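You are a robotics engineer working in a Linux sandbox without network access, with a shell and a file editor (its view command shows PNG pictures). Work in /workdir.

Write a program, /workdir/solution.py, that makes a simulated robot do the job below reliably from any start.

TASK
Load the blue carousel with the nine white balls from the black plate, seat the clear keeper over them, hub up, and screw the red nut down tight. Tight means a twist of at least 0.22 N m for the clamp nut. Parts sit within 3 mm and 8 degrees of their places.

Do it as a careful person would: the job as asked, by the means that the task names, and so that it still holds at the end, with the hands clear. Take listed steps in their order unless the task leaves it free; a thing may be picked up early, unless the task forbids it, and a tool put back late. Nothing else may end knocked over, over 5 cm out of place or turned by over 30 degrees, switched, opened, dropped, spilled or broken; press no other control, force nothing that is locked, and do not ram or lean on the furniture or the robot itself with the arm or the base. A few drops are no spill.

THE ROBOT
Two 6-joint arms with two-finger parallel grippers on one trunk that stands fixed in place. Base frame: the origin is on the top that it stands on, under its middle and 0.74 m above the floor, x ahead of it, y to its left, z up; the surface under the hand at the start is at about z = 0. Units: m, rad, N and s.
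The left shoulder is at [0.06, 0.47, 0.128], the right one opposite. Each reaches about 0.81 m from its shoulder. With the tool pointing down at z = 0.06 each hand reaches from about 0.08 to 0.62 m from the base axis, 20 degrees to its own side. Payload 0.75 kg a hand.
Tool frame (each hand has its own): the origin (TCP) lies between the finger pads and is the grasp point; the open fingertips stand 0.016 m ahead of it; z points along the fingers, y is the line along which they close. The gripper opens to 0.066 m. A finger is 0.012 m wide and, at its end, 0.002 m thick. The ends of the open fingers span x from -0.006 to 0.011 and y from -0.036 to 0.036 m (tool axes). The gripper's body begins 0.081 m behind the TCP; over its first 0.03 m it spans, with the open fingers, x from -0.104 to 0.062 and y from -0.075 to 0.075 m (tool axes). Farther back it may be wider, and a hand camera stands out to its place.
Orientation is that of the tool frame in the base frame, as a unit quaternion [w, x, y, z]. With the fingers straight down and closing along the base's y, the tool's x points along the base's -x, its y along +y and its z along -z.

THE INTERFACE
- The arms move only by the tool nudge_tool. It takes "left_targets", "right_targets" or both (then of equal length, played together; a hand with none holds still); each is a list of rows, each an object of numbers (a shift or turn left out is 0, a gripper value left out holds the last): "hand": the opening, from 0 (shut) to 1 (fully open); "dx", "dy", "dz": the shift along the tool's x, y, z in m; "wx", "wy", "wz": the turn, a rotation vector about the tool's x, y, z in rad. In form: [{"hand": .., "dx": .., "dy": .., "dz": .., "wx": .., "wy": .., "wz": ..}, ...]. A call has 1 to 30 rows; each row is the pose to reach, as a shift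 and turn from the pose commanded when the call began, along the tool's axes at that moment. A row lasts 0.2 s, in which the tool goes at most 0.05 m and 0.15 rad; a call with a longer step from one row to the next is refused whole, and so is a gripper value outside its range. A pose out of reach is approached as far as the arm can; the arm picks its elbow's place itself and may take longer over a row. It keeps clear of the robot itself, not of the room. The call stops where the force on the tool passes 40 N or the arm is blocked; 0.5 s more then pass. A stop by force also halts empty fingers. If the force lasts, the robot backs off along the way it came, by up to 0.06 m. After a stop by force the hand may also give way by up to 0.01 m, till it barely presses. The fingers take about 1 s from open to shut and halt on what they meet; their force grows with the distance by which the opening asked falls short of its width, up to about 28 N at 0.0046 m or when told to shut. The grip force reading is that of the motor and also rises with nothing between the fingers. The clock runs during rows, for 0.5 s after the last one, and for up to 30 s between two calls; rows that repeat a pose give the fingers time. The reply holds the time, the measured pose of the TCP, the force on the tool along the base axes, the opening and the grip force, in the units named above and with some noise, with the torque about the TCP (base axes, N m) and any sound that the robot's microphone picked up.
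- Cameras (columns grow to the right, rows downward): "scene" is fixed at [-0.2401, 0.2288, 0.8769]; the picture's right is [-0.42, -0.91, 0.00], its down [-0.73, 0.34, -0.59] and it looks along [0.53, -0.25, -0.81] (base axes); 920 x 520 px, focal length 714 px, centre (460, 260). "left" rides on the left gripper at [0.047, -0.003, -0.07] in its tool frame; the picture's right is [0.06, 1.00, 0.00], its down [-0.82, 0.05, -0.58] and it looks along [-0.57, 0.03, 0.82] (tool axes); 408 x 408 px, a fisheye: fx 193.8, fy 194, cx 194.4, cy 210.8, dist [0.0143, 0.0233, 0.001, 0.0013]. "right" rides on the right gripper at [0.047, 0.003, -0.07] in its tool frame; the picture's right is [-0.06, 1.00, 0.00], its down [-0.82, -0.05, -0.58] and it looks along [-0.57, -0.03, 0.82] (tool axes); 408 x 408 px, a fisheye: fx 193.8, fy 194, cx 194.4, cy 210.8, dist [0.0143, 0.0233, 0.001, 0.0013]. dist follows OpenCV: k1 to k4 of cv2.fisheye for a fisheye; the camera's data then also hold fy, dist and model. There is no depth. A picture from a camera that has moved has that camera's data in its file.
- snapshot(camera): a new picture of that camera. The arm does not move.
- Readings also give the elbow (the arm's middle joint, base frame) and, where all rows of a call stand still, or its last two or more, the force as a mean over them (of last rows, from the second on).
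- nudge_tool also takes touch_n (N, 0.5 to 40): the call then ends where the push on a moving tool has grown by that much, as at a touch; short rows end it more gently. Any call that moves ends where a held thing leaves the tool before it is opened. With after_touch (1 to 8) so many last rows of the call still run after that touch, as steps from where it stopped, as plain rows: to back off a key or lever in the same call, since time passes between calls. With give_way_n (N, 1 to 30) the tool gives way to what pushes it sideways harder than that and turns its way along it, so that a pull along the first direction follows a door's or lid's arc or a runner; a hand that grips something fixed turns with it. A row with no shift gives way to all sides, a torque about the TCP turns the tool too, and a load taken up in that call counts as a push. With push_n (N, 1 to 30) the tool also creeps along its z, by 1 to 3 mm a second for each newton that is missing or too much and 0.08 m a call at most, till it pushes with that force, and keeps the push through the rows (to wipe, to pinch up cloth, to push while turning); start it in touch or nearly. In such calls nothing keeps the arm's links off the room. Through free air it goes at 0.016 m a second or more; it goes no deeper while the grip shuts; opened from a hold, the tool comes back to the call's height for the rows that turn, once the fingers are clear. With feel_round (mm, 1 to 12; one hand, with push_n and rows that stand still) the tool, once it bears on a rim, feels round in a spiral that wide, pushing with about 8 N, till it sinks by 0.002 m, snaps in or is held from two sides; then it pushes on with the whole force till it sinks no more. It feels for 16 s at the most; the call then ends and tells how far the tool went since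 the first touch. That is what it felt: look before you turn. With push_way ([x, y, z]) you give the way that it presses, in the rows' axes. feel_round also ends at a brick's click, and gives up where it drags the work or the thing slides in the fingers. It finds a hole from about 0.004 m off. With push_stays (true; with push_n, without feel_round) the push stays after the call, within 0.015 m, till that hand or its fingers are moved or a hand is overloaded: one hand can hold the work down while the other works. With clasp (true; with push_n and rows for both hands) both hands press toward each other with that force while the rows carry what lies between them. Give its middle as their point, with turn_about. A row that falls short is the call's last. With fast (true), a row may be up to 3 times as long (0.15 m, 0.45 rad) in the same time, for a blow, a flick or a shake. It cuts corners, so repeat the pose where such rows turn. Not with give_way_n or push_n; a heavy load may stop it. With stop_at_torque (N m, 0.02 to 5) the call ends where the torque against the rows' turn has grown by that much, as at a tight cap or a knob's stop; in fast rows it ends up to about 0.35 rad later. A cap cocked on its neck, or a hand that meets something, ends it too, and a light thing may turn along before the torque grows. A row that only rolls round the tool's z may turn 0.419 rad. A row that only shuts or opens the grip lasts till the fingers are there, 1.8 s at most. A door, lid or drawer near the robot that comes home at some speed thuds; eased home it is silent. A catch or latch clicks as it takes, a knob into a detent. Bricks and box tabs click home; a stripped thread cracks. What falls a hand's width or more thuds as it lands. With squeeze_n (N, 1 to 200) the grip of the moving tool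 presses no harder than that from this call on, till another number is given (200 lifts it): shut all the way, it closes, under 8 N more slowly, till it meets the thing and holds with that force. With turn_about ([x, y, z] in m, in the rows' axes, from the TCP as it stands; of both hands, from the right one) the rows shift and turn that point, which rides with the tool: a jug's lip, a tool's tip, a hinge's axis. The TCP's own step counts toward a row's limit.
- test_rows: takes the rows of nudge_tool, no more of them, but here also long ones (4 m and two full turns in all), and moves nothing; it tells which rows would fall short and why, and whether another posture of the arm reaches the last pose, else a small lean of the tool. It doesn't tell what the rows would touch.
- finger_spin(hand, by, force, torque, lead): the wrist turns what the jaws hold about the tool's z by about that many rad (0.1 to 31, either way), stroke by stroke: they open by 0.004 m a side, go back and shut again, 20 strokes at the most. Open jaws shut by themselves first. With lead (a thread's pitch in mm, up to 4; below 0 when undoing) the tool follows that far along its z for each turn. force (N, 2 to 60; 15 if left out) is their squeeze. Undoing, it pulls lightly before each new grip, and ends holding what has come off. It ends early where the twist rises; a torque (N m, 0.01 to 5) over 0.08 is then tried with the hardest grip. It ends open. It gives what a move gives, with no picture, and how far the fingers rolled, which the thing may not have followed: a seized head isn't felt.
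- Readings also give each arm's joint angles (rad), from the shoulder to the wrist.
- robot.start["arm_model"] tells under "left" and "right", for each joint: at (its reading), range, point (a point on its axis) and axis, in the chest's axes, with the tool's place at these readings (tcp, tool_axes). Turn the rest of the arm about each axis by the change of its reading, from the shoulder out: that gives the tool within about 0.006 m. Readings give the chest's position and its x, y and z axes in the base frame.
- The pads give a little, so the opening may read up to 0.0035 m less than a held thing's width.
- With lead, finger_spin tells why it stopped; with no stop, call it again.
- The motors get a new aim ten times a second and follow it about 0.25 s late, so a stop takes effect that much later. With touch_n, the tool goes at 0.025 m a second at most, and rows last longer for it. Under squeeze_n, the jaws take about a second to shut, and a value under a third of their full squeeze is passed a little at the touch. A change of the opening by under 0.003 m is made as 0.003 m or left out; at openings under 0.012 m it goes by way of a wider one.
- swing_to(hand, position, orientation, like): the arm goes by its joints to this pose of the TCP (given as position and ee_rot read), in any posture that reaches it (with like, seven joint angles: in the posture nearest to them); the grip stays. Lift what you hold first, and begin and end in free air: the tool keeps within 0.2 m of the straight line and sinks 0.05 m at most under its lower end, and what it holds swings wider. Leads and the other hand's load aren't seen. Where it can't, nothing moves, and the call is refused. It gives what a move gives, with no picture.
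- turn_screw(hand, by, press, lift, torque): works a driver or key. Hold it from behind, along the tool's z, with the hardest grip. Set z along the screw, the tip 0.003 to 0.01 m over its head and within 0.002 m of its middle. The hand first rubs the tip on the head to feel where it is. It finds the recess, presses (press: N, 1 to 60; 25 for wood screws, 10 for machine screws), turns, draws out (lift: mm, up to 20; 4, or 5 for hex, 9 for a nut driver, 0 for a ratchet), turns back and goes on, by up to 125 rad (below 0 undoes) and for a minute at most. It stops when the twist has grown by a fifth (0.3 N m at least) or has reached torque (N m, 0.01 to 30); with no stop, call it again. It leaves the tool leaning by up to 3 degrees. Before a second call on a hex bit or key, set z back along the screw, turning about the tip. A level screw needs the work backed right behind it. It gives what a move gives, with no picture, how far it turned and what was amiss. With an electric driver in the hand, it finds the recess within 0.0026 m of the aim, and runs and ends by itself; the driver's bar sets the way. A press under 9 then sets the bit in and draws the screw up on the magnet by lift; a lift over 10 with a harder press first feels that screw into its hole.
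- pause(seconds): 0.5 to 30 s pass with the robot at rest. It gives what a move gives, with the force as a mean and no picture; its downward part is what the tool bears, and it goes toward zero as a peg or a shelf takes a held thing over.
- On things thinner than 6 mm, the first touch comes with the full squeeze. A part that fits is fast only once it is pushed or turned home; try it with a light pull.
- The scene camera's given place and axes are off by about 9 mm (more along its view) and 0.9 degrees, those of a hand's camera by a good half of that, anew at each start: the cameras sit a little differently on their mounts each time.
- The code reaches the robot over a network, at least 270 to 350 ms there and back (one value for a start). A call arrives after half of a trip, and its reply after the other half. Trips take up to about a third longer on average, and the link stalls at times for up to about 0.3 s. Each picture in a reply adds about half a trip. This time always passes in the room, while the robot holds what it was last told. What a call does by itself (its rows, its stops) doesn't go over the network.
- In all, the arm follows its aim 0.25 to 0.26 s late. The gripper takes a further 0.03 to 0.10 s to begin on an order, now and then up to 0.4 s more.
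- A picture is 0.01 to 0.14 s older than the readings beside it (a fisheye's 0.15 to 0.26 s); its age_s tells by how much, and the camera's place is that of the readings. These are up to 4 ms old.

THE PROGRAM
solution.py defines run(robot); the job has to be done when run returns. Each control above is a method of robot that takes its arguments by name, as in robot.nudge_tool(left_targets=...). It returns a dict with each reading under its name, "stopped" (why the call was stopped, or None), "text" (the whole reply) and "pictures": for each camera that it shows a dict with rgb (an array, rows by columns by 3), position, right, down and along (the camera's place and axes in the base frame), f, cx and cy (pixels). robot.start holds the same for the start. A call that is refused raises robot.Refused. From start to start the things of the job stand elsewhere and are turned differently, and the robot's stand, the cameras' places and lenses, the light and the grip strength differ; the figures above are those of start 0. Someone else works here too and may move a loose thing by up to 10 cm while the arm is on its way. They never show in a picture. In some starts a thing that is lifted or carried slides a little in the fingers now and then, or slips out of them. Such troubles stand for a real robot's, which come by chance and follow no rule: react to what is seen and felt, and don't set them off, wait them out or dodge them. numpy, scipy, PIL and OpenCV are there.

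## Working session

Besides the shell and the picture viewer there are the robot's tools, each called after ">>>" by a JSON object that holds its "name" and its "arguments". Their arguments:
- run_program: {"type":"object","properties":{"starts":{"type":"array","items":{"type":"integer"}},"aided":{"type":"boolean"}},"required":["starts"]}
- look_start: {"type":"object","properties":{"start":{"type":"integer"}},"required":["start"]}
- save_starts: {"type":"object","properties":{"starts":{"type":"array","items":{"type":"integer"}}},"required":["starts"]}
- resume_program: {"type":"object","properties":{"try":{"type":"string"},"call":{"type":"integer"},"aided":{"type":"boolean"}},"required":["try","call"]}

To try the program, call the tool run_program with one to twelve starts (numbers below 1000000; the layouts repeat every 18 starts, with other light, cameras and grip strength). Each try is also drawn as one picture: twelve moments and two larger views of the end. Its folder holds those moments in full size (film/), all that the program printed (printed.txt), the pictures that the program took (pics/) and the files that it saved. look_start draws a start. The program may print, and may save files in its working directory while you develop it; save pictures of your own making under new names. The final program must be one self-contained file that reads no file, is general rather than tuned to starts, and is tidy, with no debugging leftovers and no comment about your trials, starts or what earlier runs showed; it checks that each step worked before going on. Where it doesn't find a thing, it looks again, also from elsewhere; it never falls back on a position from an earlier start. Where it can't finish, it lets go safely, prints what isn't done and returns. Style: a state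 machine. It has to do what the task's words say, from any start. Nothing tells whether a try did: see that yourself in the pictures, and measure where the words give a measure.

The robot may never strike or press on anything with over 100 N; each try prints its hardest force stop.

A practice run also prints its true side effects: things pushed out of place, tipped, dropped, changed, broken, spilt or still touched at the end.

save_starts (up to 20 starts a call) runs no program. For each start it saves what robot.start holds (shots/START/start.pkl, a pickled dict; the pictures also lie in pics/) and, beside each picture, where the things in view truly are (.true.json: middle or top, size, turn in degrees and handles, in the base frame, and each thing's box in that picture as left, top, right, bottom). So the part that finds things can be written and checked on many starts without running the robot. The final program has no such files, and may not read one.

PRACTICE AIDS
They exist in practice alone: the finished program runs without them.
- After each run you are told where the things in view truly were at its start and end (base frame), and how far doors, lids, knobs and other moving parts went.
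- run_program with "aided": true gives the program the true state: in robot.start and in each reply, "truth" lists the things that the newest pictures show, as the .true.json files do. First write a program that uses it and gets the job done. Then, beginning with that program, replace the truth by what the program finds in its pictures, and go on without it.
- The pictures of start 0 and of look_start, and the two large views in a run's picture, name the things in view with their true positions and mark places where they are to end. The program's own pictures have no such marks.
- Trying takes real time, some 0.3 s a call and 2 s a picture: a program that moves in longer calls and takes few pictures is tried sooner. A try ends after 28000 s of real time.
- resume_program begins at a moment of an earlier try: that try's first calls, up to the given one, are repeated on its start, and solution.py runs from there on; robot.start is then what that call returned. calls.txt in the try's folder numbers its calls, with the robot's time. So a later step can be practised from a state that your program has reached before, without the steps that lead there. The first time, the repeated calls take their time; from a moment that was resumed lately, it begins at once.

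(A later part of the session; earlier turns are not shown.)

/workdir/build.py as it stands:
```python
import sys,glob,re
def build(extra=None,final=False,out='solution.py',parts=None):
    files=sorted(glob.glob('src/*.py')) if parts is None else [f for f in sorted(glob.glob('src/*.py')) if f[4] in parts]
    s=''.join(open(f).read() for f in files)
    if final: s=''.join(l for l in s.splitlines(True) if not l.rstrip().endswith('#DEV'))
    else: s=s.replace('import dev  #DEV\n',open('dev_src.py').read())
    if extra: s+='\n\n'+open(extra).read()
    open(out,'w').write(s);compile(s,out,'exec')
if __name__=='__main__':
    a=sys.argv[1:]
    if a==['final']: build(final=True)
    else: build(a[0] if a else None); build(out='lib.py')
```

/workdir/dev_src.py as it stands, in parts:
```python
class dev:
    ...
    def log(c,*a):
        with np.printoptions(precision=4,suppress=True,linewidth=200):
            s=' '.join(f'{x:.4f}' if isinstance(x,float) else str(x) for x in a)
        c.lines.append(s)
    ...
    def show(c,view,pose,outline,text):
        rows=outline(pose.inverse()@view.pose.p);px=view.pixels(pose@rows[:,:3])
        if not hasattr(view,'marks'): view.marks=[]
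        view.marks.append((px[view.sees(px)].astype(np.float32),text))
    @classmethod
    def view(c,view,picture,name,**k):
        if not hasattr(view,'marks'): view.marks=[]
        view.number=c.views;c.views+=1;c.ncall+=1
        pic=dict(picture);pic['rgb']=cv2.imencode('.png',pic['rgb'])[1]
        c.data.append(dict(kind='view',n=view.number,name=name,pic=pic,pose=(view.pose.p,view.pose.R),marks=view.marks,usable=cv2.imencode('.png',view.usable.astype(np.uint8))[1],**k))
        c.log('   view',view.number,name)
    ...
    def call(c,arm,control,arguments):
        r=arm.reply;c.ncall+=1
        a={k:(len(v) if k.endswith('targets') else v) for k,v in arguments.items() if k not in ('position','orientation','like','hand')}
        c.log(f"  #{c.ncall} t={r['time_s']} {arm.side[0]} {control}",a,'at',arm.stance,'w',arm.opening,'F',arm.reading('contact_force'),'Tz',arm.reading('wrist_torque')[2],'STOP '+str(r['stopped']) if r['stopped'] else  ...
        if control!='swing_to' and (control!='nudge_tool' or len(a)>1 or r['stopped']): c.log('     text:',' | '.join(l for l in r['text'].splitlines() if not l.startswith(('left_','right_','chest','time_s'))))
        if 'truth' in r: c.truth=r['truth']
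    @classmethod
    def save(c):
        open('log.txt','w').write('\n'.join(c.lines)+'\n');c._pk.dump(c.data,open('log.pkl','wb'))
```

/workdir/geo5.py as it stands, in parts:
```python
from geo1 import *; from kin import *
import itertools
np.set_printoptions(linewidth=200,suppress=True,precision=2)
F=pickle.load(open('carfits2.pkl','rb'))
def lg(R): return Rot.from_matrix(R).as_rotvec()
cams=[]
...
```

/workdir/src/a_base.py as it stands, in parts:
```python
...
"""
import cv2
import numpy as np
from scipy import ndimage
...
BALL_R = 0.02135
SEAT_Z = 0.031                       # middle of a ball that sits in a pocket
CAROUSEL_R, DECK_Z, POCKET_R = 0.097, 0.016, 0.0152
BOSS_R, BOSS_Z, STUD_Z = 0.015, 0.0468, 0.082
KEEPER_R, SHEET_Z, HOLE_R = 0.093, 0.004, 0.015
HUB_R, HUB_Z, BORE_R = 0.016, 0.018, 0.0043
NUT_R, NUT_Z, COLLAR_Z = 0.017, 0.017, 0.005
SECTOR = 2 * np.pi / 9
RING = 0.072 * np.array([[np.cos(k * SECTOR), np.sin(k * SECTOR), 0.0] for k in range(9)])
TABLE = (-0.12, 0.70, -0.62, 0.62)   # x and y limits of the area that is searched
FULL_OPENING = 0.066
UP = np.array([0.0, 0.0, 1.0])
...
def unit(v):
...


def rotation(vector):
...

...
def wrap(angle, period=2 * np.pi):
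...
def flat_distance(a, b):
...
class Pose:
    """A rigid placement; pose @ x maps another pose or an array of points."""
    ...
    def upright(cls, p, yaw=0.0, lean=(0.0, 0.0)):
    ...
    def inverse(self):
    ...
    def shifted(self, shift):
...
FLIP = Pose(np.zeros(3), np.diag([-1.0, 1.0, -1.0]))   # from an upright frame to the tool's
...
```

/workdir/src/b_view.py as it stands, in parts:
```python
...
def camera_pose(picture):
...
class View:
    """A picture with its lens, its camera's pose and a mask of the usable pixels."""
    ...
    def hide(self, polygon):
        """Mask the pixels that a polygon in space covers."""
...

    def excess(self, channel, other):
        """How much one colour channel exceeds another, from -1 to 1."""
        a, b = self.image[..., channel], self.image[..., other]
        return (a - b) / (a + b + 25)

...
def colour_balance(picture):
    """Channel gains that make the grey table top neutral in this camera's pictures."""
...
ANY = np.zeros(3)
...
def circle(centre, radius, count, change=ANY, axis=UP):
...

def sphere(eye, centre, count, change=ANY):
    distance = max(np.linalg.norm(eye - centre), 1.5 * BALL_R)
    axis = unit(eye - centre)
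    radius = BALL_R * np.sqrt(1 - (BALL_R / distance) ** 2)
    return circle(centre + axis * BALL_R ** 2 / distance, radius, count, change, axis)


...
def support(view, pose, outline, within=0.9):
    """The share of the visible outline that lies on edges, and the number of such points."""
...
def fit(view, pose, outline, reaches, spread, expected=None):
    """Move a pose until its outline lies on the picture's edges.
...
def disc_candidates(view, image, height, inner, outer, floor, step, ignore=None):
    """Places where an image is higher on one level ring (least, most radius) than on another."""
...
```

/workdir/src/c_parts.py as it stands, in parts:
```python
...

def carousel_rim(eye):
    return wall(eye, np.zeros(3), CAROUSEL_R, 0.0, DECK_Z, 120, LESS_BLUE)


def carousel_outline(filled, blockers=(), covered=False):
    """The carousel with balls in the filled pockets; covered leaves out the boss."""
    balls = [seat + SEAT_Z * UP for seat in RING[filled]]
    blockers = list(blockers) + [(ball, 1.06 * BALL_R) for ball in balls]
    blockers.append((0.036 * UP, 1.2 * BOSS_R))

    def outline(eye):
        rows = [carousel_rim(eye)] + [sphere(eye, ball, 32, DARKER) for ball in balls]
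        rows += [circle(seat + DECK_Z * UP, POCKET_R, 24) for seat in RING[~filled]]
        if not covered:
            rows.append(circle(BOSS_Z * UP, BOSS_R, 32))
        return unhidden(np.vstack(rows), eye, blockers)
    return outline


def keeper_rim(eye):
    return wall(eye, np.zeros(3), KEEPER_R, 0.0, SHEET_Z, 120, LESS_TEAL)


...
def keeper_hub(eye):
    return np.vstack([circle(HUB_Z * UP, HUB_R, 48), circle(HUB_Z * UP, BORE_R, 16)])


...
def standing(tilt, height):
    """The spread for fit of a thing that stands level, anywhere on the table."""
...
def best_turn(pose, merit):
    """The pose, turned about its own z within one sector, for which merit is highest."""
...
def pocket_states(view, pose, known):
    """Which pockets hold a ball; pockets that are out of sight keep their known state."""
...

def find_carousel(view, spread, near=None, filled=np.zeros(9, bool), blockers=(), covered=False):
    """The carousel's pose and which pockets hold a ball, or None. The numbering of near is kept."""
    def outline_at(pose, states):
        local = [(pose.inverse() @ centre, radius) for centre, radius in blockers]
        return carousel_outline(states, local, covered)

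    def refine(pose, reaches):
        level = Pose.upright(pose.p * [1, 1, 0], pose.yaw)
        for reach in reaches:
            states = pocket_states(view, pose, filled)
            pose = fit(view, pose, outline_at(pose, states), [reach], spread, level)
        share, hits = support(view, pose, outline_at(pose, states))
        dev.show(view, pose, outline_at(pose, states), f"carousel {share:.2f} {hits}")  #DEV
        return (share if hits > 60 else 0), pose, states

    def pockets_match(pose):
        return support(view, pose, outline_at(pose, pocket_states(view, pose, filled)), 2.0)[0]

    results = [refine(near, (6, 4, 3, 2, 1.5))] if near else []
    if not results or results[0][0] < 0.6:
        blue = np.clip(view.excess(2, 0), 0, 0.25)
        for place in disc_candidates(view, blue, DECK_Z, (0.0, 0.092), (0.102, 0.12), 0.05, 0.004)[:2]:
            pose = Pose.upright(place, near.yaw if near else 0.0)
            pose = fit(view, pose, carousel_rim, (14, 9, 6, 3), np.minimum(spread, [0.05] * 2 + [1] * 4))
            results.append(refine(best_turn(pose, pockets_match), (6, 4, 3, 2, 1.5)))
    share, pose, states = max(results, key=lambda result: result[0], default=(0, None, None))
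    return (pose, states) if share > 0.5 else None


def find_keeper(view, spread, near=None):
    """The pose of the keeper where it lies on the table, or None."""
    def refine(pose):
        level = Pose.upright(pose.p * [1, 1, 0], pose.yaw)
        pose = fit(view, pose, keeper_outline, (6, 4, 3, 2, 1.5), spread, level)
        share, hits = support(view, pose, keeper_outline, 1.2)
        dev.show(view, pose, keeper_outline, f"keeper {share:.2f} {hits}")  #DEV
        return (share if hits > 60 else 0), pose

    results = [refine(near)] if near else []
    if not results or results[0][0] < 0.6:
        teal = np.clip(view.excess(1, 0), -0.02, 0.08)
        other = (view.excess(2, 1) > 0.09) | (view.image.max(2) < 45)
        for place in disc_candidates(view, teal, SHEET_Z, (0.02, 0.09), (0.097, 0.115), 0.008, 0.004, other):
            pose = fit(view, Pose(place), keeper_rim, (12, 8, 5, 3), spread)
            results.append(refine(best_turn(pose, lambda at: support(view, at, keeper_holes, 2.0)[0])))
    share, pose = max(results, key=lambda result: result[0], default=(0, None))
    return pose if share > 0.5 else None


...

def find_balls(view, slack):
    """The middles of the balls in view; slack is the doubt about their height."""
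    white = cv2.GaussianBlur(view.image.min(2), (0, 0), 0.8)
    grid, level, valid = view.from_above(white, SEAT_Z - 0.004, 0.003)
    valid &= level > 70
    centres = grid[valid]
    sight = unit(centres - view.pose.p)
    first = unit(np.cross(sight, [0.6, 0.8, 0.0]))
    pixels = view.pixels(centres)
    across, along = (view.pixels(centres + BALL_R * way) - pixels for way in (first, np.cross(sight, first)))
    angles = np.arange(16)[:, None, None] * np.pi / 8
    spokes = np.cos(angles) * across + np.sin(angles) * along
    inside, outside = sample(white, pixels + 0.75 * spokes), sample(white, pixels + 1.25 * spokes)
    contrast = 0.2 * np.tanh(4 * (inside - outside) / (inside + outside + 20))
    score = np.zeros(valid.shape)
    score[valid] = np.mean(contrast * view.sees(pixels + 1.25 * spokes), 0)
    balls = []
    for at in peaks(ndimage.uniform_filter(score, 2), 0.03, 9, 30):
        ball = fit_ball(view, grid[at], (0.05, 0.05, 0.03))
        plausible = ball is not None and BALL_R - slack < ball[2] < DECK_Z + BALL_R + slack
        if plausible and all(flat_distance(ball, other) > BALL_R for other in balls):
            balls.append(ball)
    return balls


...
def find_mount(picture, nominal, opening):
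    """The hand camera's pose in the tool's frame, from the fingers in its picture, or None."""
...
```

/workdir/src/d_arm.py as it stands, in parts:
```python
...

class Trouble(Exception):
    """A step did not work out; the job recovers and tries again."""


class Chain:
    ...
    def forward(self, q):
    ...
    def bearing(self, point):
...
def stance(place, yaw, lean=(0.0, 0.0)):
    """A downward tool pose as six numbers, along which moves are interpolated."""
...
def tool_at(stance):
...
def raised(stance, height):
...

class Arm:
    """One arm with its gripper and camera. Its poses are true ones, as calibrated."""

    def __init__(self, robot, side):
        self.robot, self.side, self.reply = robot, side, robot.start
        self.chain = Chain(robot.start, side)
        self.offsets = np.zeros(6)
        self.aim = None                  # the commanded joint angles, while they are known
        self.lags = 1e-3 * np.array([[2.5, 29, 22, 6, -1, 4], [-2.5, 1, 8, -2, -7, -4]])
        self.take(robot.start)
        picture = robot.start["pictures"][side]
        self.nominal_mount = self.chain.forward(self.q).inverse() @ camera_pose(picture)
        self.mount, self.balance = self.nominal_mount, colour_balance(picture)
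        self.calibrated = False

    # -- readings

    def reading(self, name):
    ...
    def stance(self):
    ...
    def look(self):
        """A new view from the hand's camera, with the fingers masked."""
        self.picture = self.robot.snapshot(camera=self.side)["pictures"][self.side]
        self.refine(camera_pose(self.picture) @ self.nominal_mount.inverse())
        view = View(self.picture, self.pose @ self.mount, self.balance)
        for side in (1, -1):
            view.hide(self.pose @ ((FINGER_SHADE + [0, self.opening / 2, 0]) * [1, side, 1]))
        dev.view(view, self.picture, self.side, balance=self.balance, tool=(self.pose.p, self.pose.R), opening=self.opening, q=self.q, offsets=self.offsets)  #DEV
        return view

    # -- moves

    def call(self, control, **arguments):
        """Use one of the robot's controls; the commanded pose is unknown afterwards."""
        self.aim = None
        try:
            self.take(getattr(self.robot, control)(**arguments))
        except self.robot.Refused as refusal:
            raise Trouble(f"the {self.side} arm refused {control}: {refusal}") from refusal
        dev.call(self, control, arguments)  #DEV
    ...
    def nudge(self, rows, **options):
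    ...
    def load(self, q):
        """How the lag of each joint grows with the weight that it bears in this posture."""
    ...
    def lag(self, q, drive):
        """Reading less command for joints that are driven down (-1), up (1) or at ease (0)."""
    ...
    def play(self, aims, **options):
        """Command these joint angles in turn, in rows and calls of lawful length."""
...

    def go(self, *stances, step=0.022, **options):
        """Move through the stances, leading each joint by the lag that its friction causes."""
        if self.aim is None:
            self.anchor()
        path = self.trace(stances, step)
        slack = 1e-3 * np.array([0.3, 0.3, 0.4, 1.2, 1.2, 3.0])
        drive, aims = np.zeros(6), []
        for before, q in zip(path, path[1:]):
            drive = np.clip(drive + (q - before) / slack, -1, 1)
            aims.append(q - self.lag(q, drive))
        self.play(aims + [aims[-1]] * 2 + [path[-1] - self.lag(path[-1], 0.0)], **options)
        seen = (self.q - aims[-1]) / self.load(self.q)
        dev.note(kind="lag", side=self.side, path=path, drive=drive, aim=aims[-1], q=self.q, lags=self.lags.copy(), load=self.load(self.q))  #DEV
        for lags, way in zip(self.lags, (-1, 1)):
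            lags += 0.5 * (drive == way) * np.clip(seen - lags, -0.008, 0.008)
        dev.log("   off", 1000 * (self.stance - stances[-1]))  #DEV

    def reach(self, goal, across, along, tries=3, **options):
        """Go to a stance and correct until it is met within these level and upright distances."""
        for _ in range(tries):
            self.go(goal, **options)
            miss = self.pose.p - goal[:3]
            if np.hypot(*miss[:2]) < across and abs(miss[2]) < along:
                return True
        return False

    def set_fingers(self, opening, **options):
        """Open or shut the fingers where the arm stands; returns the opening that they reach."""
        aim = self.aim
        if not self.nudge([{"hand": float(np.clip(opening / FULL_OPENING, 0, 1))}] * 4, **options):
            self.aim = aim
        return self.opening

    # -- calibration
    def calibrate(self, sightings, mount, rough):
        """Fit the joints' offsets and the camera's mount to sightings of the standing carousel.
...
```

```bash
cd /workdir && python3 - <<'EOF'
import re
def sub(f,a,b,n=1):
    s=open(f).read();assert a in s,(f,a);open(f,'w').write(s.replace(a,b) if n==0 else s.replace(a,b,n))
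A,B,C,D='src/a_base.py','src/b_view.py','src/c_parts.py','src/d_arm.py'
sub(A,"""CAROUSEL_R, DECK_Z, POCKET_R = 0.097, 0.016, 0.0152
""","""CAROUSEL_R, FOOT_Z, DECK_Z, POCKET_R = 0.097, 0.0013, 0.016, 0.0151
""")
sub(A,"BOSS_R, BOSS_Z, STUD_Z = 0.015, 0.0468, 0.082","BOSS_R, BOSS_Z, STUD_R, STUD_Z = 0.015, 0.0468, 0.004, 0.082")
sub(A,"KEEPER_R, SHEET_Z, HOLE_R = 0.093, 0.004, 0.015","KEEPER_R, SHEET_Z, HOLE_R = 0.093, (0.0008, 0.0032), 0.01473")
sub(A,"HUB_R, HUB_Z, BORE_R = 0.016, 0.018, 0.0043","HUB_R, HUB_Z, HUB_EDGE_Z, BORE_R = 0.016, 0.018, 0.0168, 0.00445")
sub(B,"""def sphere(eye, centre, count, change=ANY):
    distance = max(np.linalg.norm(eye - centre), 1.5 * BALL_R)
    axis = unit(eye - centre)
    radius = BALL_R * np.sqrt(1 - (BALL_R / distance) ** 2)
    return circle(centre + axis * BALL_R ** 2 / distance, radius, count, change, axis)
""","""def sphere(eye, centre, count, change=ANY, radius=BALL_R):
    nearness = min(radius / np.linalg.norm(eye - centre), 0.7)
    axis = unit(eye - centre)
    return circle(centre + axis * radius * nearness, radius * np.sqrt(1 - nearness ** 2), count, change, axis)
""")
sub(B,"""    def excess(self""","""    def hide_sphere(self, centre, radius):
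        self.hide(sphere(self.pose.p, centre, 16, radius=radius)[:, :3])

    def excess(self""")
s=open(C).read()
s=s.replace("CAROUSEL_R, 0.0, DECK_Z","CAROUSEL_R, FOOT_Z, DECK_Z").replace("0.0, SHEET_Z,","*SHEET_Z,").replace("teal, SHEET_Z,","teal, SHEET_Z[1],")
s=s.replace("circle(HUB_Z * UP, HUB_R, 48), circle(HUB_Z * UP, BORE_R, 16)","circle(HUB_EDGE_Z * UP, HUB_R, 48), circle(HUB_EDGE_Z * UP, BORE_R, 16)")
s=s.replace("def carousel_outline(filled, blockers=(), covered=False):","def carousel_outline(filled, covered):")
s=s.replace("""    blockers = list(blockers) + [(ball, 1.06 * BALL_R) for ball in balls]
    blockers.append((0.036 * UP, 1.2 * BOSS_R))
""","""    blockers = [(ball, 1.06 * BALL_R) for ball in balls] + [(0.036 * UP, 1.2 * BOSS_R)]
""")
i=s.index("def find_carousel");j=s.index("def find_keeper")
s=s[:i]+'''def find_carousel(view, spread, near=None, filled=np.zeros(9, bool), covered=False):
    """The carousel's pose and which pockets hold a ball, or None. The numbering of near is kept.

    Seen through the keeper (covered), the pockets keep their known states.
    """
    def states_at(pose):
        return filled if covered else pocket_states(view, pose, filled)

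    def outline_at(pose):
        return carousel_outline(states_at(pose), covered)

    def refine(pose):
        level = Pose.upright(pose.p * [1, 1, 0], pose.yaw)
        for reach in (6, 4, 3, 2, 1.5):
            pose = fit(view, pose, outline_at(pose), [reach], spread, level)
        share, hits = support(view, pose, outline_at(pose))
        dev.show(view, pose, outline_at(pose), f"carousel {share:.2f} {hits}")  #DEV
        return (share if hits > 60 else 0), pose

    results = [refine(near)] if near else []
    if not results or results[0][0] < 0.6:
        blue = np.clip(view.excess(2, 0), 0, 0.25)
        for place in disc_candidates(view, blue, DECK_Z, (0.0, 0.092), (0.102, 0.12), 0.05, 0.004)[:2]:
            pose = Pose.upright(place, near.yaw if near else 0.0)
            pose = fit(view, pose, carousel_rim, (14, 9, 6, 3), np.minimum(spread, [0.05] * 2 + [1] * 4))
            results.append(refine(best_turn(pose, lambda at: support(view, at, outline_at(at), 2.0)[0])))
    share, pose = max(results, key=lambda result: result[0], default=(0, None))
    return (pose, states_at(pose)) if share > 0.5 else None


'''+s[j:]
s=s.replace("def find_keeper(view, spread, near=None):","def find_keeper(view, spread, carousel, near=None):")
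s=s.replace("        return (share if hits > 60 else 0), pose\n\n    results = [refine(near)] if near else []\n    if not results or results[0][0] < 0.6:\n        teal","        return (share if hits > 60 and flat_distance(pose.p, carousel.p) > 0.05 else 0), pose\n\n    results = [refine(near)] if near else []\n    if not results or results[0][0] < 0.6:\n        teal")
s=s.replace('''def find_balls(view, slack):''','''def find_again(view, expected, outline, spread):
    """The pose of a part that may have slid or tipped a little from the expected one, or None."""
    across = view.pose.R[:, 0]
    starts = [expected]
    starts += [Pose(expected.p, rotation(angle * across) @ expected.R) for angle in (0.12, -0.12, 0.25, -0.25)]
    starts += [expected.shifted(shift) for shift in 0.006 * np.vstack([np.eye(3), -np.eye(3)])]
    best = (0.4, None)
    for start in starts:
        pose = fit(view, start, outline, (8, 6, 4, 3, 2, 1.5), spread, expected)
        share, hits = support(view, pose, outline)
        if share > best[0] and hits >= 20:
            best = (share, pose)
        if best[0] > 0.7:
            break
    dev.show(view, best[1] or expected, outline, f"again {best[0]:.2f}")  #DEV
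    return best[1]


def find_balls(view, slack):''')
open(C,'w').write(s)

s=open(D).read()
s=s.replace('''class Arm:
''','''def holds(place, hold, yaws=YAWS, pitches=(0.0,), rolls=(0.0,)):
    """The stances that bring a point of the tool (hold) to a place.

    Pitch leans the tool about the line along which the fingers close, roll about the other.
    """
    yaw, pitch, roll = (grid.ravel() for grid in np.meshgrid(yaws, pitches, rolls))
    stances = np.c_[np.tile(place, (len(yaw), 1)), yaw,
                    pitch * np.sin(yaw) + roll * np.cos(yaw), roll * np.sin(yaw) - pitch * np.cos(yaw)]
    stances[:, :3] -= tool_axes(stances) @ hold
    return stances


def tool_axes(stances):
    lean = Rotation.from_rotvec(np.c_[stances[:, 4:], np.zeros(len(stances))])
    return (lean * Rotation.from_rotvec(stances[:, 3:4] * UP)).as_matrix() @ FLIP.R


def shortfall(value, wanted, scale):
    return (np.maximum(wanted - value, 0) / scale) ** 2


def crowding(stances, opening, balls, stud):
    """A cost for how near the open hand comes to balls, the stud and the table."""
    half = HAND_POINTS + np.outer(HAND_POINTS[:, 2] > -0.06, [0, opening / 2, 0])
    points = stances[:, None, :3] + np.vstack([half, half * [1, -1, 1]]) @ tool_axes(stances).transpose(0, 2, 1)
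    radius, height = flat_distance(points, stud), points[..., 2]
    gaps = [height, np.maximum(radius - STUD_R, height - STUD_Z), np.maximum(radius - BOSS_R, height - BOSS_Z)]
    gaps += [np.linalg.norm(points - ball, axis=2) - BALL_R for ball in balls]
    gap = np.min(gaps, axis=(0, 2))
    return np.where(gap > 0.003, shortfall(gap, 0.011, 0.002), np.inf)


class Arm:
''')
s=s.replace('''

class Trouble''','''YAWS = np.linspace(-1.8, 1.8, 37)
WRIST = np.array([0.0, 0.0, -0.2])   # in the tool's frame
EASY_SPAN, FULL_SPAN = 0.57, 0.588   # from shoulder to wrist
TRAVEL_Z = 0.125                     # at this height the hand and its load clear everything
HAND_POINTS = 1e-3 * np.array([      # on one finger, less half the opening; then camera and body
    [-2, 2, 15], [8, 2, 15], [-6, 1, 4], [-6, 7, 4], [10, 1, 4], [10, 7, 4], [-11, 3, -10],
    [-11, 13, -10], [13, 3, -10], [13, 13, -10], [-18, 22, -30], [0, 22, -30], [17, 22, -30],
    [-25, 33, -50], [-12, 33, -50], [0, 33, -50], [14, 33, -50], [28, 33, -50],
    [50, 0, -61], [62, 15, -61], [62, 75, -81], [-104, 75, -81], [-104, 0, -81]])


class Trouble''')
s=s.replace('''    # -- moves
''','''    # -- choice of stance

    def span(self, stances):
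        """The distance from the shoulder to the wrist."""
        return np.linalg.norm(stances[:, :3] + tool_axes(stances) @ WRIST - self.chain.shoulder, axis=1)

    def strain(self, stances):
        """A cost for how awkward stances are, with the lift out of them; infinite if impossible."""
        axes = tool_axes(stances)
        span = self.span(stances + [0, 0, 0.035, 0, 0, 0])
        wrists = stances[:, :3] + axes @ WRIST
        roll = np.abs(self.chain.bearing(wrists.T) - stances[:, 3])
        cost = shortfall(0.5, span, 0.035) + shortfall(EASY_SPAN, span, 0.002) + shortfall(span, 0.27, 0.04) \\
            + (roll / 2.2) ** 2 + np.sum(stances[:, 4:] ** 2, 1) / 0.2 ** 2
        for post in (np.zeros(2), self.chain.shoulder[:2]):
            level = np.c_[post - stances[:, :2], np.full(len(stances), 0.09)]
            x, y, _ = np.einsum("nij,ni->jn", axes, level)
            gap = np.hypot(np.maximum(np.abs(x + 0.021) - 0.083, 0), np.maximum(np.abs(y) - 0.075, 0))
            cost += shortfall(gap, 0.075, 0.012)
        for failed in self.failed:
            cost += 6 * ((flat_distance(stances[:, :3], failed[:3]) < 0.03) & (np.abs(stances[:, 3] - failed[3]) < 0.35))
        return np.where((span < FULL_SPAN) & (roll < 2.85), cost, np.inf)

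    def best(self, stances, extra=0.0):
        """The least awkward of some stances, with its cost."""
        costs = self.strain(stances) + extra
        return costs.min(), stances[costs.argmin()]

    def drawn_in(self, goal):
        """The stance, moved toward the shoulder as far as is needed for the arm to reach it."""
        wrist = tool_at(goal) @ WRIST - self.chain.shoulder
        excess = np.hypot(*wrist[:2]) - np.sqrt(EASY_SPAN ** 2 - wrist[2] ** 2)
        return goal - np.r_[unit(wrist[:2]) * max(excess, 0), np.zeros(4)]

    # -- moves
''')
s=s.replace("        self.calibrated = False\n","        self.calibrated = False\n        self.failed = []                 # stances that the arm could not take\n")
s=s.replace('''        self.play(aims + [aims[-1]] * 2 + [path[-1] - self.lag(path[-1], 0.0)], **options)
''','''        try:
            self.play(aims + [aims[-1]] * 2 + [path[-1] - self.lag(path[-1], 0.0)], **options)
        except Trouble:
            self.failed.append(stances[-1])
            raise
''')
s=s.replace("def go(self, *stances, step=0.022, **options):","def go(self, *stances, step=0.026, **options):")
s=s.replace('''    def reach(self, goal''','''    def way_up(self):
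        """The stances that lead straight up out of the work and on to the height for travel."""
        here = self.stance
        lift = [here + [0, 0, 0.035, 0, 0, 0]] if here[2] < TRAVEL_Z - 0.02 else []
        return lift + [self.drawn_in(raised(here, TRAVEL_Z))] if here[2] < TRAVEL_Z - 0.04 else lift

    def travel(self, goal, **options):
        """Go over everything to a stance at the height for travel or above."""
        self.go(*self.way_up(), self.drawn_in(raised(goal, max(goal[2], TRAVEL_Z))), **options)

    def descend(self, goal):
        """Go down to a stance, the last part of the way upright and slowly."""
        self.go(goal + [0, 0, 0.03, 0, 0, 0], goal, step=0.014)

    def park(self):
        home = stance([0.36, self.chain.shoulder[1], 0.22], 0.0)
        if np.linalg.norm(self.pose.p - home[:3]) > 0.06:
            self.travel(home)

    def reach(self, goal''')
s=s.replace('''    def set_fingers(self, opening, **options):
        """Open or shut the fingers where the arm stands; returns the opening that they reach."""
        aim = self.aim
        if not self.nudge([{"hand": float(np.clip(opening / FULL_OPENING, 0, 1))}] * 4, **options):
            self.aim = aim
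        return self.opening
''','''    def work_hand(self, opening=None, rolls=(), **options):
        """Set the fingers, then roll the tool through these angles; tells why it stopped, if so."""
        aim = self.aim
        rows = [] if opening is None else [{"hand": opening / FULL_OPENING}]
        stopped = self.nudge(rows + [{"wz": float(angle)} for angle in rolls], **options)
        if not stopped and aim is not None:
            self.aim = aim + np.r_[np.zeros(5), rolls[-1] if len(rolls) else 0.0]
        return stopped

    def open_to(self, opening):
        for _ in range(3):
            if abs(self.opening - opening) < 0.0025 and not self.gripping:
                return
            self.work_hand(opening)
            self.gripping = False
        raise Trouble(f"the {self.side} fingers do not open")

    def grip(self, width):
        """Shut the fingers; tells whether they hold a thing of this width."""
        self.gripping = True
        self.work_hand(0.0)
        if self.opening > width:
            self.work_hand(0.0)
        return self.holding(width)

    def holding(self, width):
        return self.gripping and width - 0.009 < self.opening < width + 0.002

    @property
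    def twist(self):
        """The torque with which the held thing resists a clockwise turn."""
        return -float(self.reading("wrist_torque") @ self.chain.forward(self.q).R[:, 2])
''')
s=s.replace("        self.calibrated = False\n","        self.calibrated = self.gripping = False\n")
open(D,'w').write(s)
EOF
cat > src/e_job.py <<'EOF'


# ---------------------------------------------------------------- the job

BALL_HOLD = np.array([0.002, 0.0, 0.007])     # where a held ball's middle lies in the tool's frame
PART_HOLD = np.array([0.002, 0.0, 0.012])     # where the fingers meet the hub's or the nut's axis
PICK_OPENING, POCKET_OPENING, PART_OPENING, NUT_OPENING = 0.060, 0.053, 0.052, 0.046
PITCHES = (-0.3, -0.15, 0.0, 0.15, 0.3)
EASY, LAST_RESORT = 14.0, 150.0               # the most that a stance may cost
ROUGH, FINE = standing(0.1, 0.04), standing(0.015, 0.005)
STROKE = 3.2
TWIST_WANTED, TWIST_ENOUGH = 0.38, 0.31       # as read, with the wrist's own friction


class Part:
    """What the job needs to know to put the keeper or the nut on the stud."""

    def __init__(self, name, outline, radius, grip_z, rest_z):
        self.name, self.outline, self.radius = name, outline, radius
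        self.grip_z, self.rest_z = grip_z, rest_z


KEEPER = Part("keeper", keeper_outline, HUB_R, 0.0105, BOSS_Z)
NUT = Part("nut", nut_outline, NUT_R, 0.008, STUD_Z - 0.010)


class Job:
    """A state machine. Each state is a method that returns the next state, or None at the end."""

    def __init__(self, robot):
        self.robot = robot
        self.arms = [Arm(robot, "left"), Arm(robot, "right")]
        self.arm = self.arms[0]
        self.scene_balance = colour_balance(robot.start["pictures"]["scene"])
        self.carousel, self.filled = None, np.zeros(9, bool)
        self.loose = []                  # balls that are not in the carousel
        self.pocket = None               # where the ball in hand is to go
        self.load = None                 # width of the thing in hand and the stance it came from
        self.held = None                 # pose of the keeper or nut in the tool's frame
        self.keeper_on = self.nut_on = self.tight = False
        self.searches = 0

    def run(self):
        state, checkpoint, troubles = self.survey, self.survey, 0
        checkpoints = (self.check_pockets, self.check_keeper, self.check_nut)
        for _ in range(200):
            checkpoint = state if state in checkpoints else checkpoint
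            dev.log("STATE", state.__name__, self.arm.side, self.filled.astype(int))  #DEV
            try:
                state = state()
            except Trouble as trouble:
                print(f"{state.__name__}: {trouble}")
                dev.log("TROUBLE", trouble)  #DEV
                troubles += 1
                self.let_go()
                state = checkpoint if troubles < 14 else None
            if state is None:
                break
        self.let_go()
        self.withdraw()
        self.report()

    # -- states

    def survey(self):
        for view, spread in self.overviews():
            found = find_carousel(view, spread)
            if found:
                self.note_carousel(*found)
                self.note_balls(view, 0.03)
                return self.check_pockets
        raise Trouble("the carousel is nowhere to be seen")

    def check_pockets(self):
        self.use(self.arm)
        self.note_balls(self.view_carousel(), 0.012)
        return self.check_keeper if self.filled.all() else self.fetch_ball

    def fetch_ball(self):
        move = self.next_move()
        if move is None:
            return self.search_balls
        arm, ball, self.pocket = move
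        if arm is not self.arm:
            self.use(arm)
            return self.check_pockets
        for _ in range(3):
            opening = POCKET_OPENING if self.pocket_of(ball) is not None else PICK_OPENING
            arm.travel(self.ball_stance(arm, ball, self.balls(), opening)[1])
            arm.open_to(opening)
            expected, ball = ball, self.ball_near(arm.look(), ball)
            if ball is None:
                return self.fetch_ball
            if flat_distance(ball, expected) < 0.025:
                break
        cost, goal = self.ball_stance(arm, ball, self.balls(), opening, arm.stance[3])
        if cost > LAST_RESORT:
            return self.fetch_ball
        arm.descend(goal)
        self.forget_ball(ball)
        self.take_hold(2 * BALL_R, "ball")
        return self.seat_ball

    def seat_ball(self):
        arm = self.arm
        for _ in range(4):
            seat, before = self.seats()[self.pocket], self.carousel
            arm.travel(self.ball_stance(arm, seat, self.balls(), POCKET_OPENING)[1])
            view, hold = self.look_past_ball()
            if self.sight_carousel(view) and self.stayed(before) and not self.filled[self.pocket]:
                break
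            self.view_carousel(lambda: self.look_past_ball()[0])
            pockets = self.pockets_for(arm, LAST_RESORT)
            if not pockets:
                raise Trouble("no empty pocket is within reach")
            self.pocket = self.pocket if self.pocket in pockets else pockets[0]
        else:
            raise Trouble("the pocket cannot be made out")
        seat = self.seats()[self.pocket]
        goal = self.ball_stance(arm, seat, self.balls(), POCKET_OPENING, arm.stance[3])[1]
        goal[:3] = seat - tool_at(goal).R @ hold
        arm.descend(goal)
        miss = arm.pose @ hold - seat
        if np.hypot(*miss[:2]) > 0.004 or miss[2] > 0.003:
            arm.reach(goal, 0.004, 0.003, 2)
        self.release(POCKET_OPENING)
        self.filled[self.pocket] = True
        return self.check_pockets if self.filled.all() else self.fetch_ball

    def search_balls(self):
        self.searches += 1
        if self.searches > 4:
            return None
        self.loose = []
        for view, _ in self.overviews():
            self.note_balls(view, 0.03)
            if self.next_move():
                break
        return self.check_pockets

    def check_keeper(self):
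        arm, covered = self.arm, self.keeper_on
        if covered:
            seat = self.carousel.shifted(BOSS_Z * UP)
            view = self.view_carousel()
            keeper = find_again(view, self.carousel.shifted(BOSS_Z * UP), keeper_outline, ROUGH)
            if keeper:
                seat = self.sighted.inverse() @ keeper
                dev.log("keeper seat", seat.p, seat.yaw, seat.tilt)  #DEV
                if np.hypot(*seat.p[:2]) < 0.003 and abs(seat.p[2] - BOSS_Z) < 0.0025 \
                        and abs(wrap(seat.yaw, SECTOR)) < 0.09 and seat.tilt < 0.04:
                    return self.check_nut
                self.pick_part(KEEPER, keeper)
                return self.seat_keeper
            self.keeper_on = False
            return self.check_pockets
        return self.fetch_keeper

    def fetch_keeper(self):
        self.fetch(KEEPER, lambda view, spread: find_keeper(view, spread, self.carousel))
        return self.seat_keeper

    def seat_keeper(self):
        self.keeper_on = True
        self.put_on_stud(KEEPER, lambda: self.carousel.yaw + SECTOR * np.arange(9))
        return self.check_keeper

    def check_nut(self):
        if self.nut_on:
            self.use(min(self.arms, key=lambda arm: arm.strain(self.nut_stances(0.0, self.carousel.p + 0.07 * UP))[0]))
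            view = self.view_carousel()
            nut = find_again(view, Pose(self.carousel.p + 0.068 * UP), nut_outline, FINE)
            if nut and flat_distance(nut.p, self.carousel.p) < 0.004:
                self.nut = nut.p
                return self.finish if self.tight else self.run_down
            self.nut_on = False
        return self.fetch_nut

    def fetch_nut(self):
        self.fetch(NUT, find_nut)
        return self.start_nut

    def start_nut(self):
        self.nut_on = True
        self.put_on_stud(NUT, lambda: np.arange(24) * np.pi / 12)
        return self.check_nut

    def run_down(self):
        arm = self.arm
        yaw = arm.chain.bearing(self.nut) / 3 + STROKE / 2
        arm.open_to(NUT_OPENING)
        for stroke in range(24):
            if stroke % 3 == 0:
                self.straddle_nut(yaw, 0.0)
            arm.gripping = True
            stopped = arm.work_hand(0.0, np.linspace(0, STROKE, 17)[1:], stop_at_torque=0.12)
            if not arm.holding(2 * NUT_R):
                raise Trouble("the fingers lost the nut")
            if stopped:
                arm.open_to(NUT_OPENING)
                return self.tighten
            arm.gripping = False
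            if arm.work_hand(NUT_OPENING, -np.linspace(0, STROKE, 9)[1:]):
                raise Trouble("the hand cannot turn back")
        raise Trouble("the nut does not come down")

    def tighten(self):
        arm = self.arm
        self.straddle_nut(arm.stance[3], PART_HOLD[0])
        if self.nut[2] > BOSS_Z + HUB_Z + 0.003:
            raise Trouble("the nut sticks before it is down")
        if not arm.grip(2 * NUT_R):
            raise Trouble("the fingers missed the nut")
        twists = []
        while len(twists) < 10 and max(twists, default=0) < TWIST_WANTED:
            if arm.work_hand(rolls=[0.025, 0.05, 0.05]):
                raise Trouble("the tightening was stopped")
            twists.append(arm.twist)
            dev.log("twist", arm.twist, arm.q[5], arm.reading("grasp_force"))  #DEV
            if len(twists) > 3 and max(twists[-3:]) < max(twists[:-3]) + 0.01:
                break
        arm.open_to(NUT_OPENING)
        if max(twists) < 0.15:
            return self.run_down
        if max(twists) < TWIST_ENOUGH:
            raise Trouble(f"the twist only reached {max(twists):.2f} N m")
        self.tight = True
        print(f"The nut bore a twist of {max(twists):.2f} N m.")
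        return self.check_nut

    def finish(self):
        return None

    # -- looking

    def overviews(self):
        """Views of the whole table, each with the doubt about it: the fixed camera's, then the hands'."""
        self.withdraw()
        picture = self.robot.snapshot(camera="scene")["pictures"]["scene"]
        view = View(picture, balance=self.scene_balance)
        dev.view(view, picture, "scene", balance=self.scene_balance)  #DEV
        yield view, standing(0.03, 0.015)
        for arm in self.arms[::-1] if self.filled.all() else self.arms:
            self.switch_to(arm)
            for x, y in ((0.17, 0.24), (0.36, 0.14), (0.44, 0.40)):
                arm.travel(stance([x, -arm.chain.sense * y, 0.25], 0.0))
                yield arm.look(), FINE if arm.calibrated else ROUGH

    def note_carousel(self, pose, filled):
        self.sighted, self.filled = pose, filled
        self.carousel = Pose.upright(pose.p, pose.yaw)
        dev.log("carousel", pose.p, pose.yaw, pose.lean, filled.astype(int))  #DEV

    def sight_carousel(self, view, spread=FINE):
        found = find_carousel(view, spread, self.carousel, self.filled, self.keeper_on)
        if found:
            self.note_carousel(*found)
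        return bool(found)

    def stayed(self, before):
        """Whether the carousel still stands about where it stood before."""
        return flat_distance(self.carousel.p, before.p) < 0.015 and abs(wrap(self.carousel.yaw - before.yaw)) < 0.15

    def view_carousel(self, look=None):
        """Look at the whole carousel from above and bring its pose and pockets up to date."""
        arm = self.arm
        for distance in (0.17, 0.2, 0.26):
            before = self.carousel
            arm.travel(arm.best(holds(before.p, [0.035, 0, distance], pitches=PITCHES[1:]))[1])
            view = (look or arm.look)()
            if self.sight_carousel(view) and flat_distance(self.carousel.p, before.p) < 0.03:
                return view
        if self.load is None:
            for view, spread in self.overviews():
                if self.sight_carousel(view, spread):
                    break
        raise Trouble("the carousel is not where it was")

    def look_past_ball(self):
        """A view with the ball in hand masked, and that ball's middle in the tool's frame."""
        arm = self.arm
        view = arm.look()
        ball = find_again(view, Pose(arm.pose @ BALL_HOLD), ball_outline, [1e-3] * 3 + [0.01] * 3)
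        if not arm.holding(2 * BALL_R):
            raise Trouble("the ball has slipped out")
        hold = arm.pose.inverse() @ ball.p if ball else BALL_HOLD
        dev.log("ball hold", 1000 * hold, ball is not None)  #DEV
        view.hide_sphere(arm.pose @ hold, 1.05 * BALL_R)
        return view, hold

    # -- keeping track of the balls

    def seats(self):
        return self.carousel @ (RING + SEAT_Z * UP)

    def balls(self):
        return self.loose + list(self.seats()[self.filled])

    def pocket_of(self, ball, within=0.012):
        distances = flat_distance(self.seats(), ball)
        return int(distances.argmin()) if distances.min() < within else None

    def note_balls(self, view, slack):
        """Add the loose balls in a view to the known ones; returns all balls in it."""
        seen = [ball for ball in find_balls(view, slack) if abs(ball[1]) < TABLE[3] - 0.03]
        self.loose = [ball for ball in self.loose if all(flat_distance(ball, new) > 0.035 for new in seen)]
        self.loose += [np.r_[ball[:2], np.clip(ball[2], BALL_R, DECK_Z + BALL_R)] for ball in seen
                       if self.pocket_of(ball, BALL_R) is None]
        dev.log("loose", len(self.loose), np.round(self.loose, 3).tolist())  #DEV
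        return seen

    def ball_near(self, view, expected):
        """The ball in this view that is nearest to the expected place; a missing one is forgotten."""
        if self.pocket_of(expected) is not None:
            self.sight_carousel(view)
        seen = [ball for ball in self.note_balls(view, 0.012) if flat_distance(ball, expected) < 0.035]
        if not seen:
            self.forget_ball(expected)
        return min(seen, key=lambda ball: flat_distance(ball, expected), default=None)

    def forget_ball(self, ball):
        self.loose = [other for other in self.loose if flat_distance(other, ball) > BALL_R]
        self.filled = self.filled & (flat_distance(self.seats(), ball) > 0.012)

    def ball_stance(self, arm, place, balls, opening, yaw=None):
        """The best stance for taking or leaving a ball among others, near a yaw if given; with its cost."""
        stances = holds(place, BALL_HOLD, pitches=PITCHES + (0.45, 0.6), rolls=(-0.1, 0.0, 0.1))
        others = [ball for ball in balls if BALL_R < flat_distance(ball, place) < 0.15]
        extra = crowding(stances, opening, others, self.carousel.p)
        return arm.best(stances, extra if yaw is None else extra + (stances[:, 3] - yaw) ** 2)

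    def pockets_for(self, arm, limit, among=None):
        """The pockets (by default the empty ones) that an arm can serve, the hardest first."""
        seats = self.seats()
        around = self.balls() if among is None else seats
        costs = {int(k): self.ball_stance(arm, seats[k], around, POCKET_OPENING)[0]
                 for k in (np.flatnonzero(~self.filled) if among is None else among)}
        return sorted((k for k in costs if costs[k] < limit), key=costs.get, reverse=True)

    def next_move(self):
        """An arm, a ball and a pocket for it, or None.

        Pockets beyond the loading arm's reach are filled by the other arm from pockets
        that both can reach.
        """
        for limit in (EASY, LAST_RESORT):
            picks = {arm: sorted((cost, k) for k, ball in enumerate(self.loose)
                                 if (cost := self.ball_stance(arm, ball, self.balls(), PICK_OPENING)[0]) < limit)
                     for arm in self.arms}
            for arm, other in itertools.permutations(sorted(self.arms, key=lambda arm: arm is not self.arm)):
                pockets = self.pockets_for(arm, limit)
                if pockets and picks[arm]:
                    return arm, self.loose[picks[arm][0][1]], pockets[0]
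                if pockets and picks[other]:
                    served = self.pockets_for(other, limit, range(9))
                    beyond = [k for k in pockets if k not in served]
                    sources = self.pockets_for(arm, limit, [k for k in served if self.filled[k]])
                    if beyond and sources:
                        return arm, self.seats()[sources[-1]], beyond[0]
        return None

    # -- the keeper and the nut

    def fetch(self, part, find):
        """Find a part on the table, look at it closely and pick it up."""
        pose = next(filter(None, (find(view, spread) for view, spread in self.overviews())), None)
        if pose is None:
            raise Trouble(f"the {part.name} is nowhere to be seen")
        pose = Pose(pose.p * [1, 1, 0])
        self.use(min(self.arms, key=lambda arm: self.part_stance(arm, part, pose)[0]))
        arm = self.arm
        arm.open_to(PART_OPENING)
        arm.travel(self.part_stance(arm, part, pose)[1])
        for _ in range(4):
            expected, pose = pose, find(arm.look(), FINE)
            if pose is None:
                raise Trouble(f"the {part.name} is not where it was")
            low = arm.pose.p[2] < 0.08
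            if low and flat_distance(pose.p, expected.p) < 0.008:
                return self.pick_part(part, pose)
            goal = self.part_stance(arm, part, pose)[1]
            if flat_distance(goal[:3], arm.pose.p) < 0.035:
                arm.go(goal + [0, 0, 0.04, 0, 0, 0])
            else:
                arm.travel(goal)
        raise Trouble(f"the {part.name} does not stay in one place")

    def part_stance(self, arm, part, pose):
        """The best stance for a grip that also suits the stud, with its cost."""
        choices = []
        for pitch in PITCHES[2:]:
            cost, goal = arm.best(holds(pose @ (part.grip_z * UP), PART_HOLD, pitches=[pitch]))
            on_stud = holds(self.carousel.p + (STUD_Z + part.grip_z - 0.015) * UP, PART_HOLD, pitches=[pitch])
            choices.append((cost + arm.best(on_stud)[0], goal))
        return min(choices, key=lambda choice: choice[0])

    def pick_part(self, part, pose):
        arm = self.arm
        goal = self.part_stance(arm, part, pose)[1]
        arm.open_to(PART_OPENING)
        if arm.pose.p[2] > goal[2] + 0.05:
            arm.travel(goal)
            arm.descend(goal)
        arm.reach(goal, 0.0015, 0.0012, step=0.012)
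        self.take_hold(2 * part.radius, part.name)
        self.held = arm.pose.inverse() @ pose

    def look_past_part(self, part):
        """A view with the part in hand masked; brings that part's pose in the hand up to date."""
        arm = self.arm
        view = arm.look()
        pose = find_again(view, arm.pose @ self.held, part.outline, [0.1 if part is KEEPER else 0.02] * 3 + [0.01] * 3)
        if pose is None or not arm.holding(2 * part.radius):
            raise Trouble(f"the {part.name} is no longer well held")
        self.held = arm.pose.inverse() @ pose
        dev.log("held", 1000 * self.held.p, (FLIP @ self.held).lean, "at", 1000 * (pose.p - self.carousel.p), pose.lean)  #DEV
        view.hide_sphere(pose @ (0.01 * UP), 1.25 * part.radius)
        return view

    def on_axis(self, height, yaws):
        """The best stance that holds the part in hand upright on the stud's axis at this height."""
        tools = [Pose.upright(self.carousel.p + height * UP, yaw) @ self.held.inverse() @ FLIP for yaw in yaws]
        stances = np.array([stance(tool.p, tool.yaw, tool.lean) for tool in tools])
        near = flat_distance(self.arm.pose.p, self.carousel.p) < 0.03
        return self.arm.best(stances - [0, 0, 0.03, 0, 0, 0], 30 * near * (stances[:, 3] - self.arm.stance[3]) ** 2)[1] + [0, 0, 0.03, 0, 0, 0]

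    def put_on_stud(self, part, yaws):
        """Bring the part in hand over the stud, lower it as far as it slides, and let go."""
        arm = self.arm

        def height():
            return (arm.pose @ self.held).p[2] - self.carousel.p[2]

        for _ in range(5):
            before = self.carousel
            arm.travel(self.on_axis(STUD_Z + 0.018, yaws()))
            if not self.sight_carousel(self.look_past_part(part)):
                self.view_carousel(lambda: self.look_past_part(part))
                continue
            if not self.stayed(before):
                continue
            arm.reach(self.on_axis(STUD_Z + 0.006, yaws()), 0.0008, 0.002, step=0.01)
            arm.go(self.on_axis(STUD_Z - 0.008, yaws()), step=0.005)
            self.look_past_part(part)
            if height() > STUD_Z - 0.003:
                arm.nudge([{}] * 3, push_n=5, feel_round=3)
                self.look_past_part(part)
            if height() < STUD_Z - 0.003:
                if height() > part.rest_z + 0.004:
                    arm.go(self.on_axis(part.rest_z - 0.001, yaws()), step=0.006)
                return self.release(PART_OPENING)
        raise Trouble(f"the {part.name} does not go onto the stud")

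    def nut_stances(self, yaw, nut, ahead=0.0):
        return holds(nut + NUT.grip_z * UP, [ahead, 0, PART_HOLD[2]], [yaw])

    def straddle_nut(self, yaw, ahead):
        """Put the open fingers round the nut on the stud, with its axis this far along the tool's x."""
        arm = self.arm
        for _ in range(3):
            goal = self.nut_stances(yaw, self.nut, ahead)[0]
            if np.linalg.norm((arm.stance - goal)[:3]) > 0.015:
                arm.travel(goal)
            elif np.linalg.norm((arm.stance - goal)[3:]) > 0.05:
                arm.go(goal)
            nut = find_again(arm.look(), Pose(self.nut), nut_outline, FINE)
            if nut is None:
                raise Trouble("the nut is not where it was")
            self.nut = nut.p
            dev.log("nut", self.nut, self.nut - self.carousel.p)  #DEV
            goal = self.nut_stances(yaw, self.nut, ahead)[0]
            miss = arm.stance - goal
            if np.hypot(*miss[:2]) < 0.0012 and abs(miss[2]) < 0.0012:
                return
            if arm.reach(goal, 0.001, 0.0012, step=0.012):
                return

    # -- the hands

    def switch_to(self, arm):
        if arm is not self.arm:
            self.arm.park()
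            self.arm = arm

    def use(self, arm):
        """Make an arm the working one, and calibrate it if that has not been done."""
        self.switch_to(arm)
        if arm.calibrated:
            return
        arm.open_to(FULL_OPENING)
        mount, sightings, rough = None, [], self.carousel
        for turn, pitch, roll, hold in ((1.05, 0.0, 0.0, (-0.03, 0, 0.20)), (1.7, 0.0, 0.2, (-0.02, 0, 0.145)),
                                        (0.9, 0.3, 0.0, (-0.08, 0, 0.19)), (-0.3, 0.1, -0.2, (-0.02, 0, 0.145))):
            arm.travel(holds(self.carousel.p * [1, 1, 0], hold, [arm.chain.sense * turn], [pitch], [roll])[0])
            view = arm.look()
            if mount is None:
                mount = find_mount(arm.picture, arm.nominal_mount, arm.opening)
                arm.mount = mount or arm.nominal_mount
                view = arm.view()
            found = find_carousel(view, ROUGH, self.carousel, self.filled, self.keeper_on)
            if found and mount:
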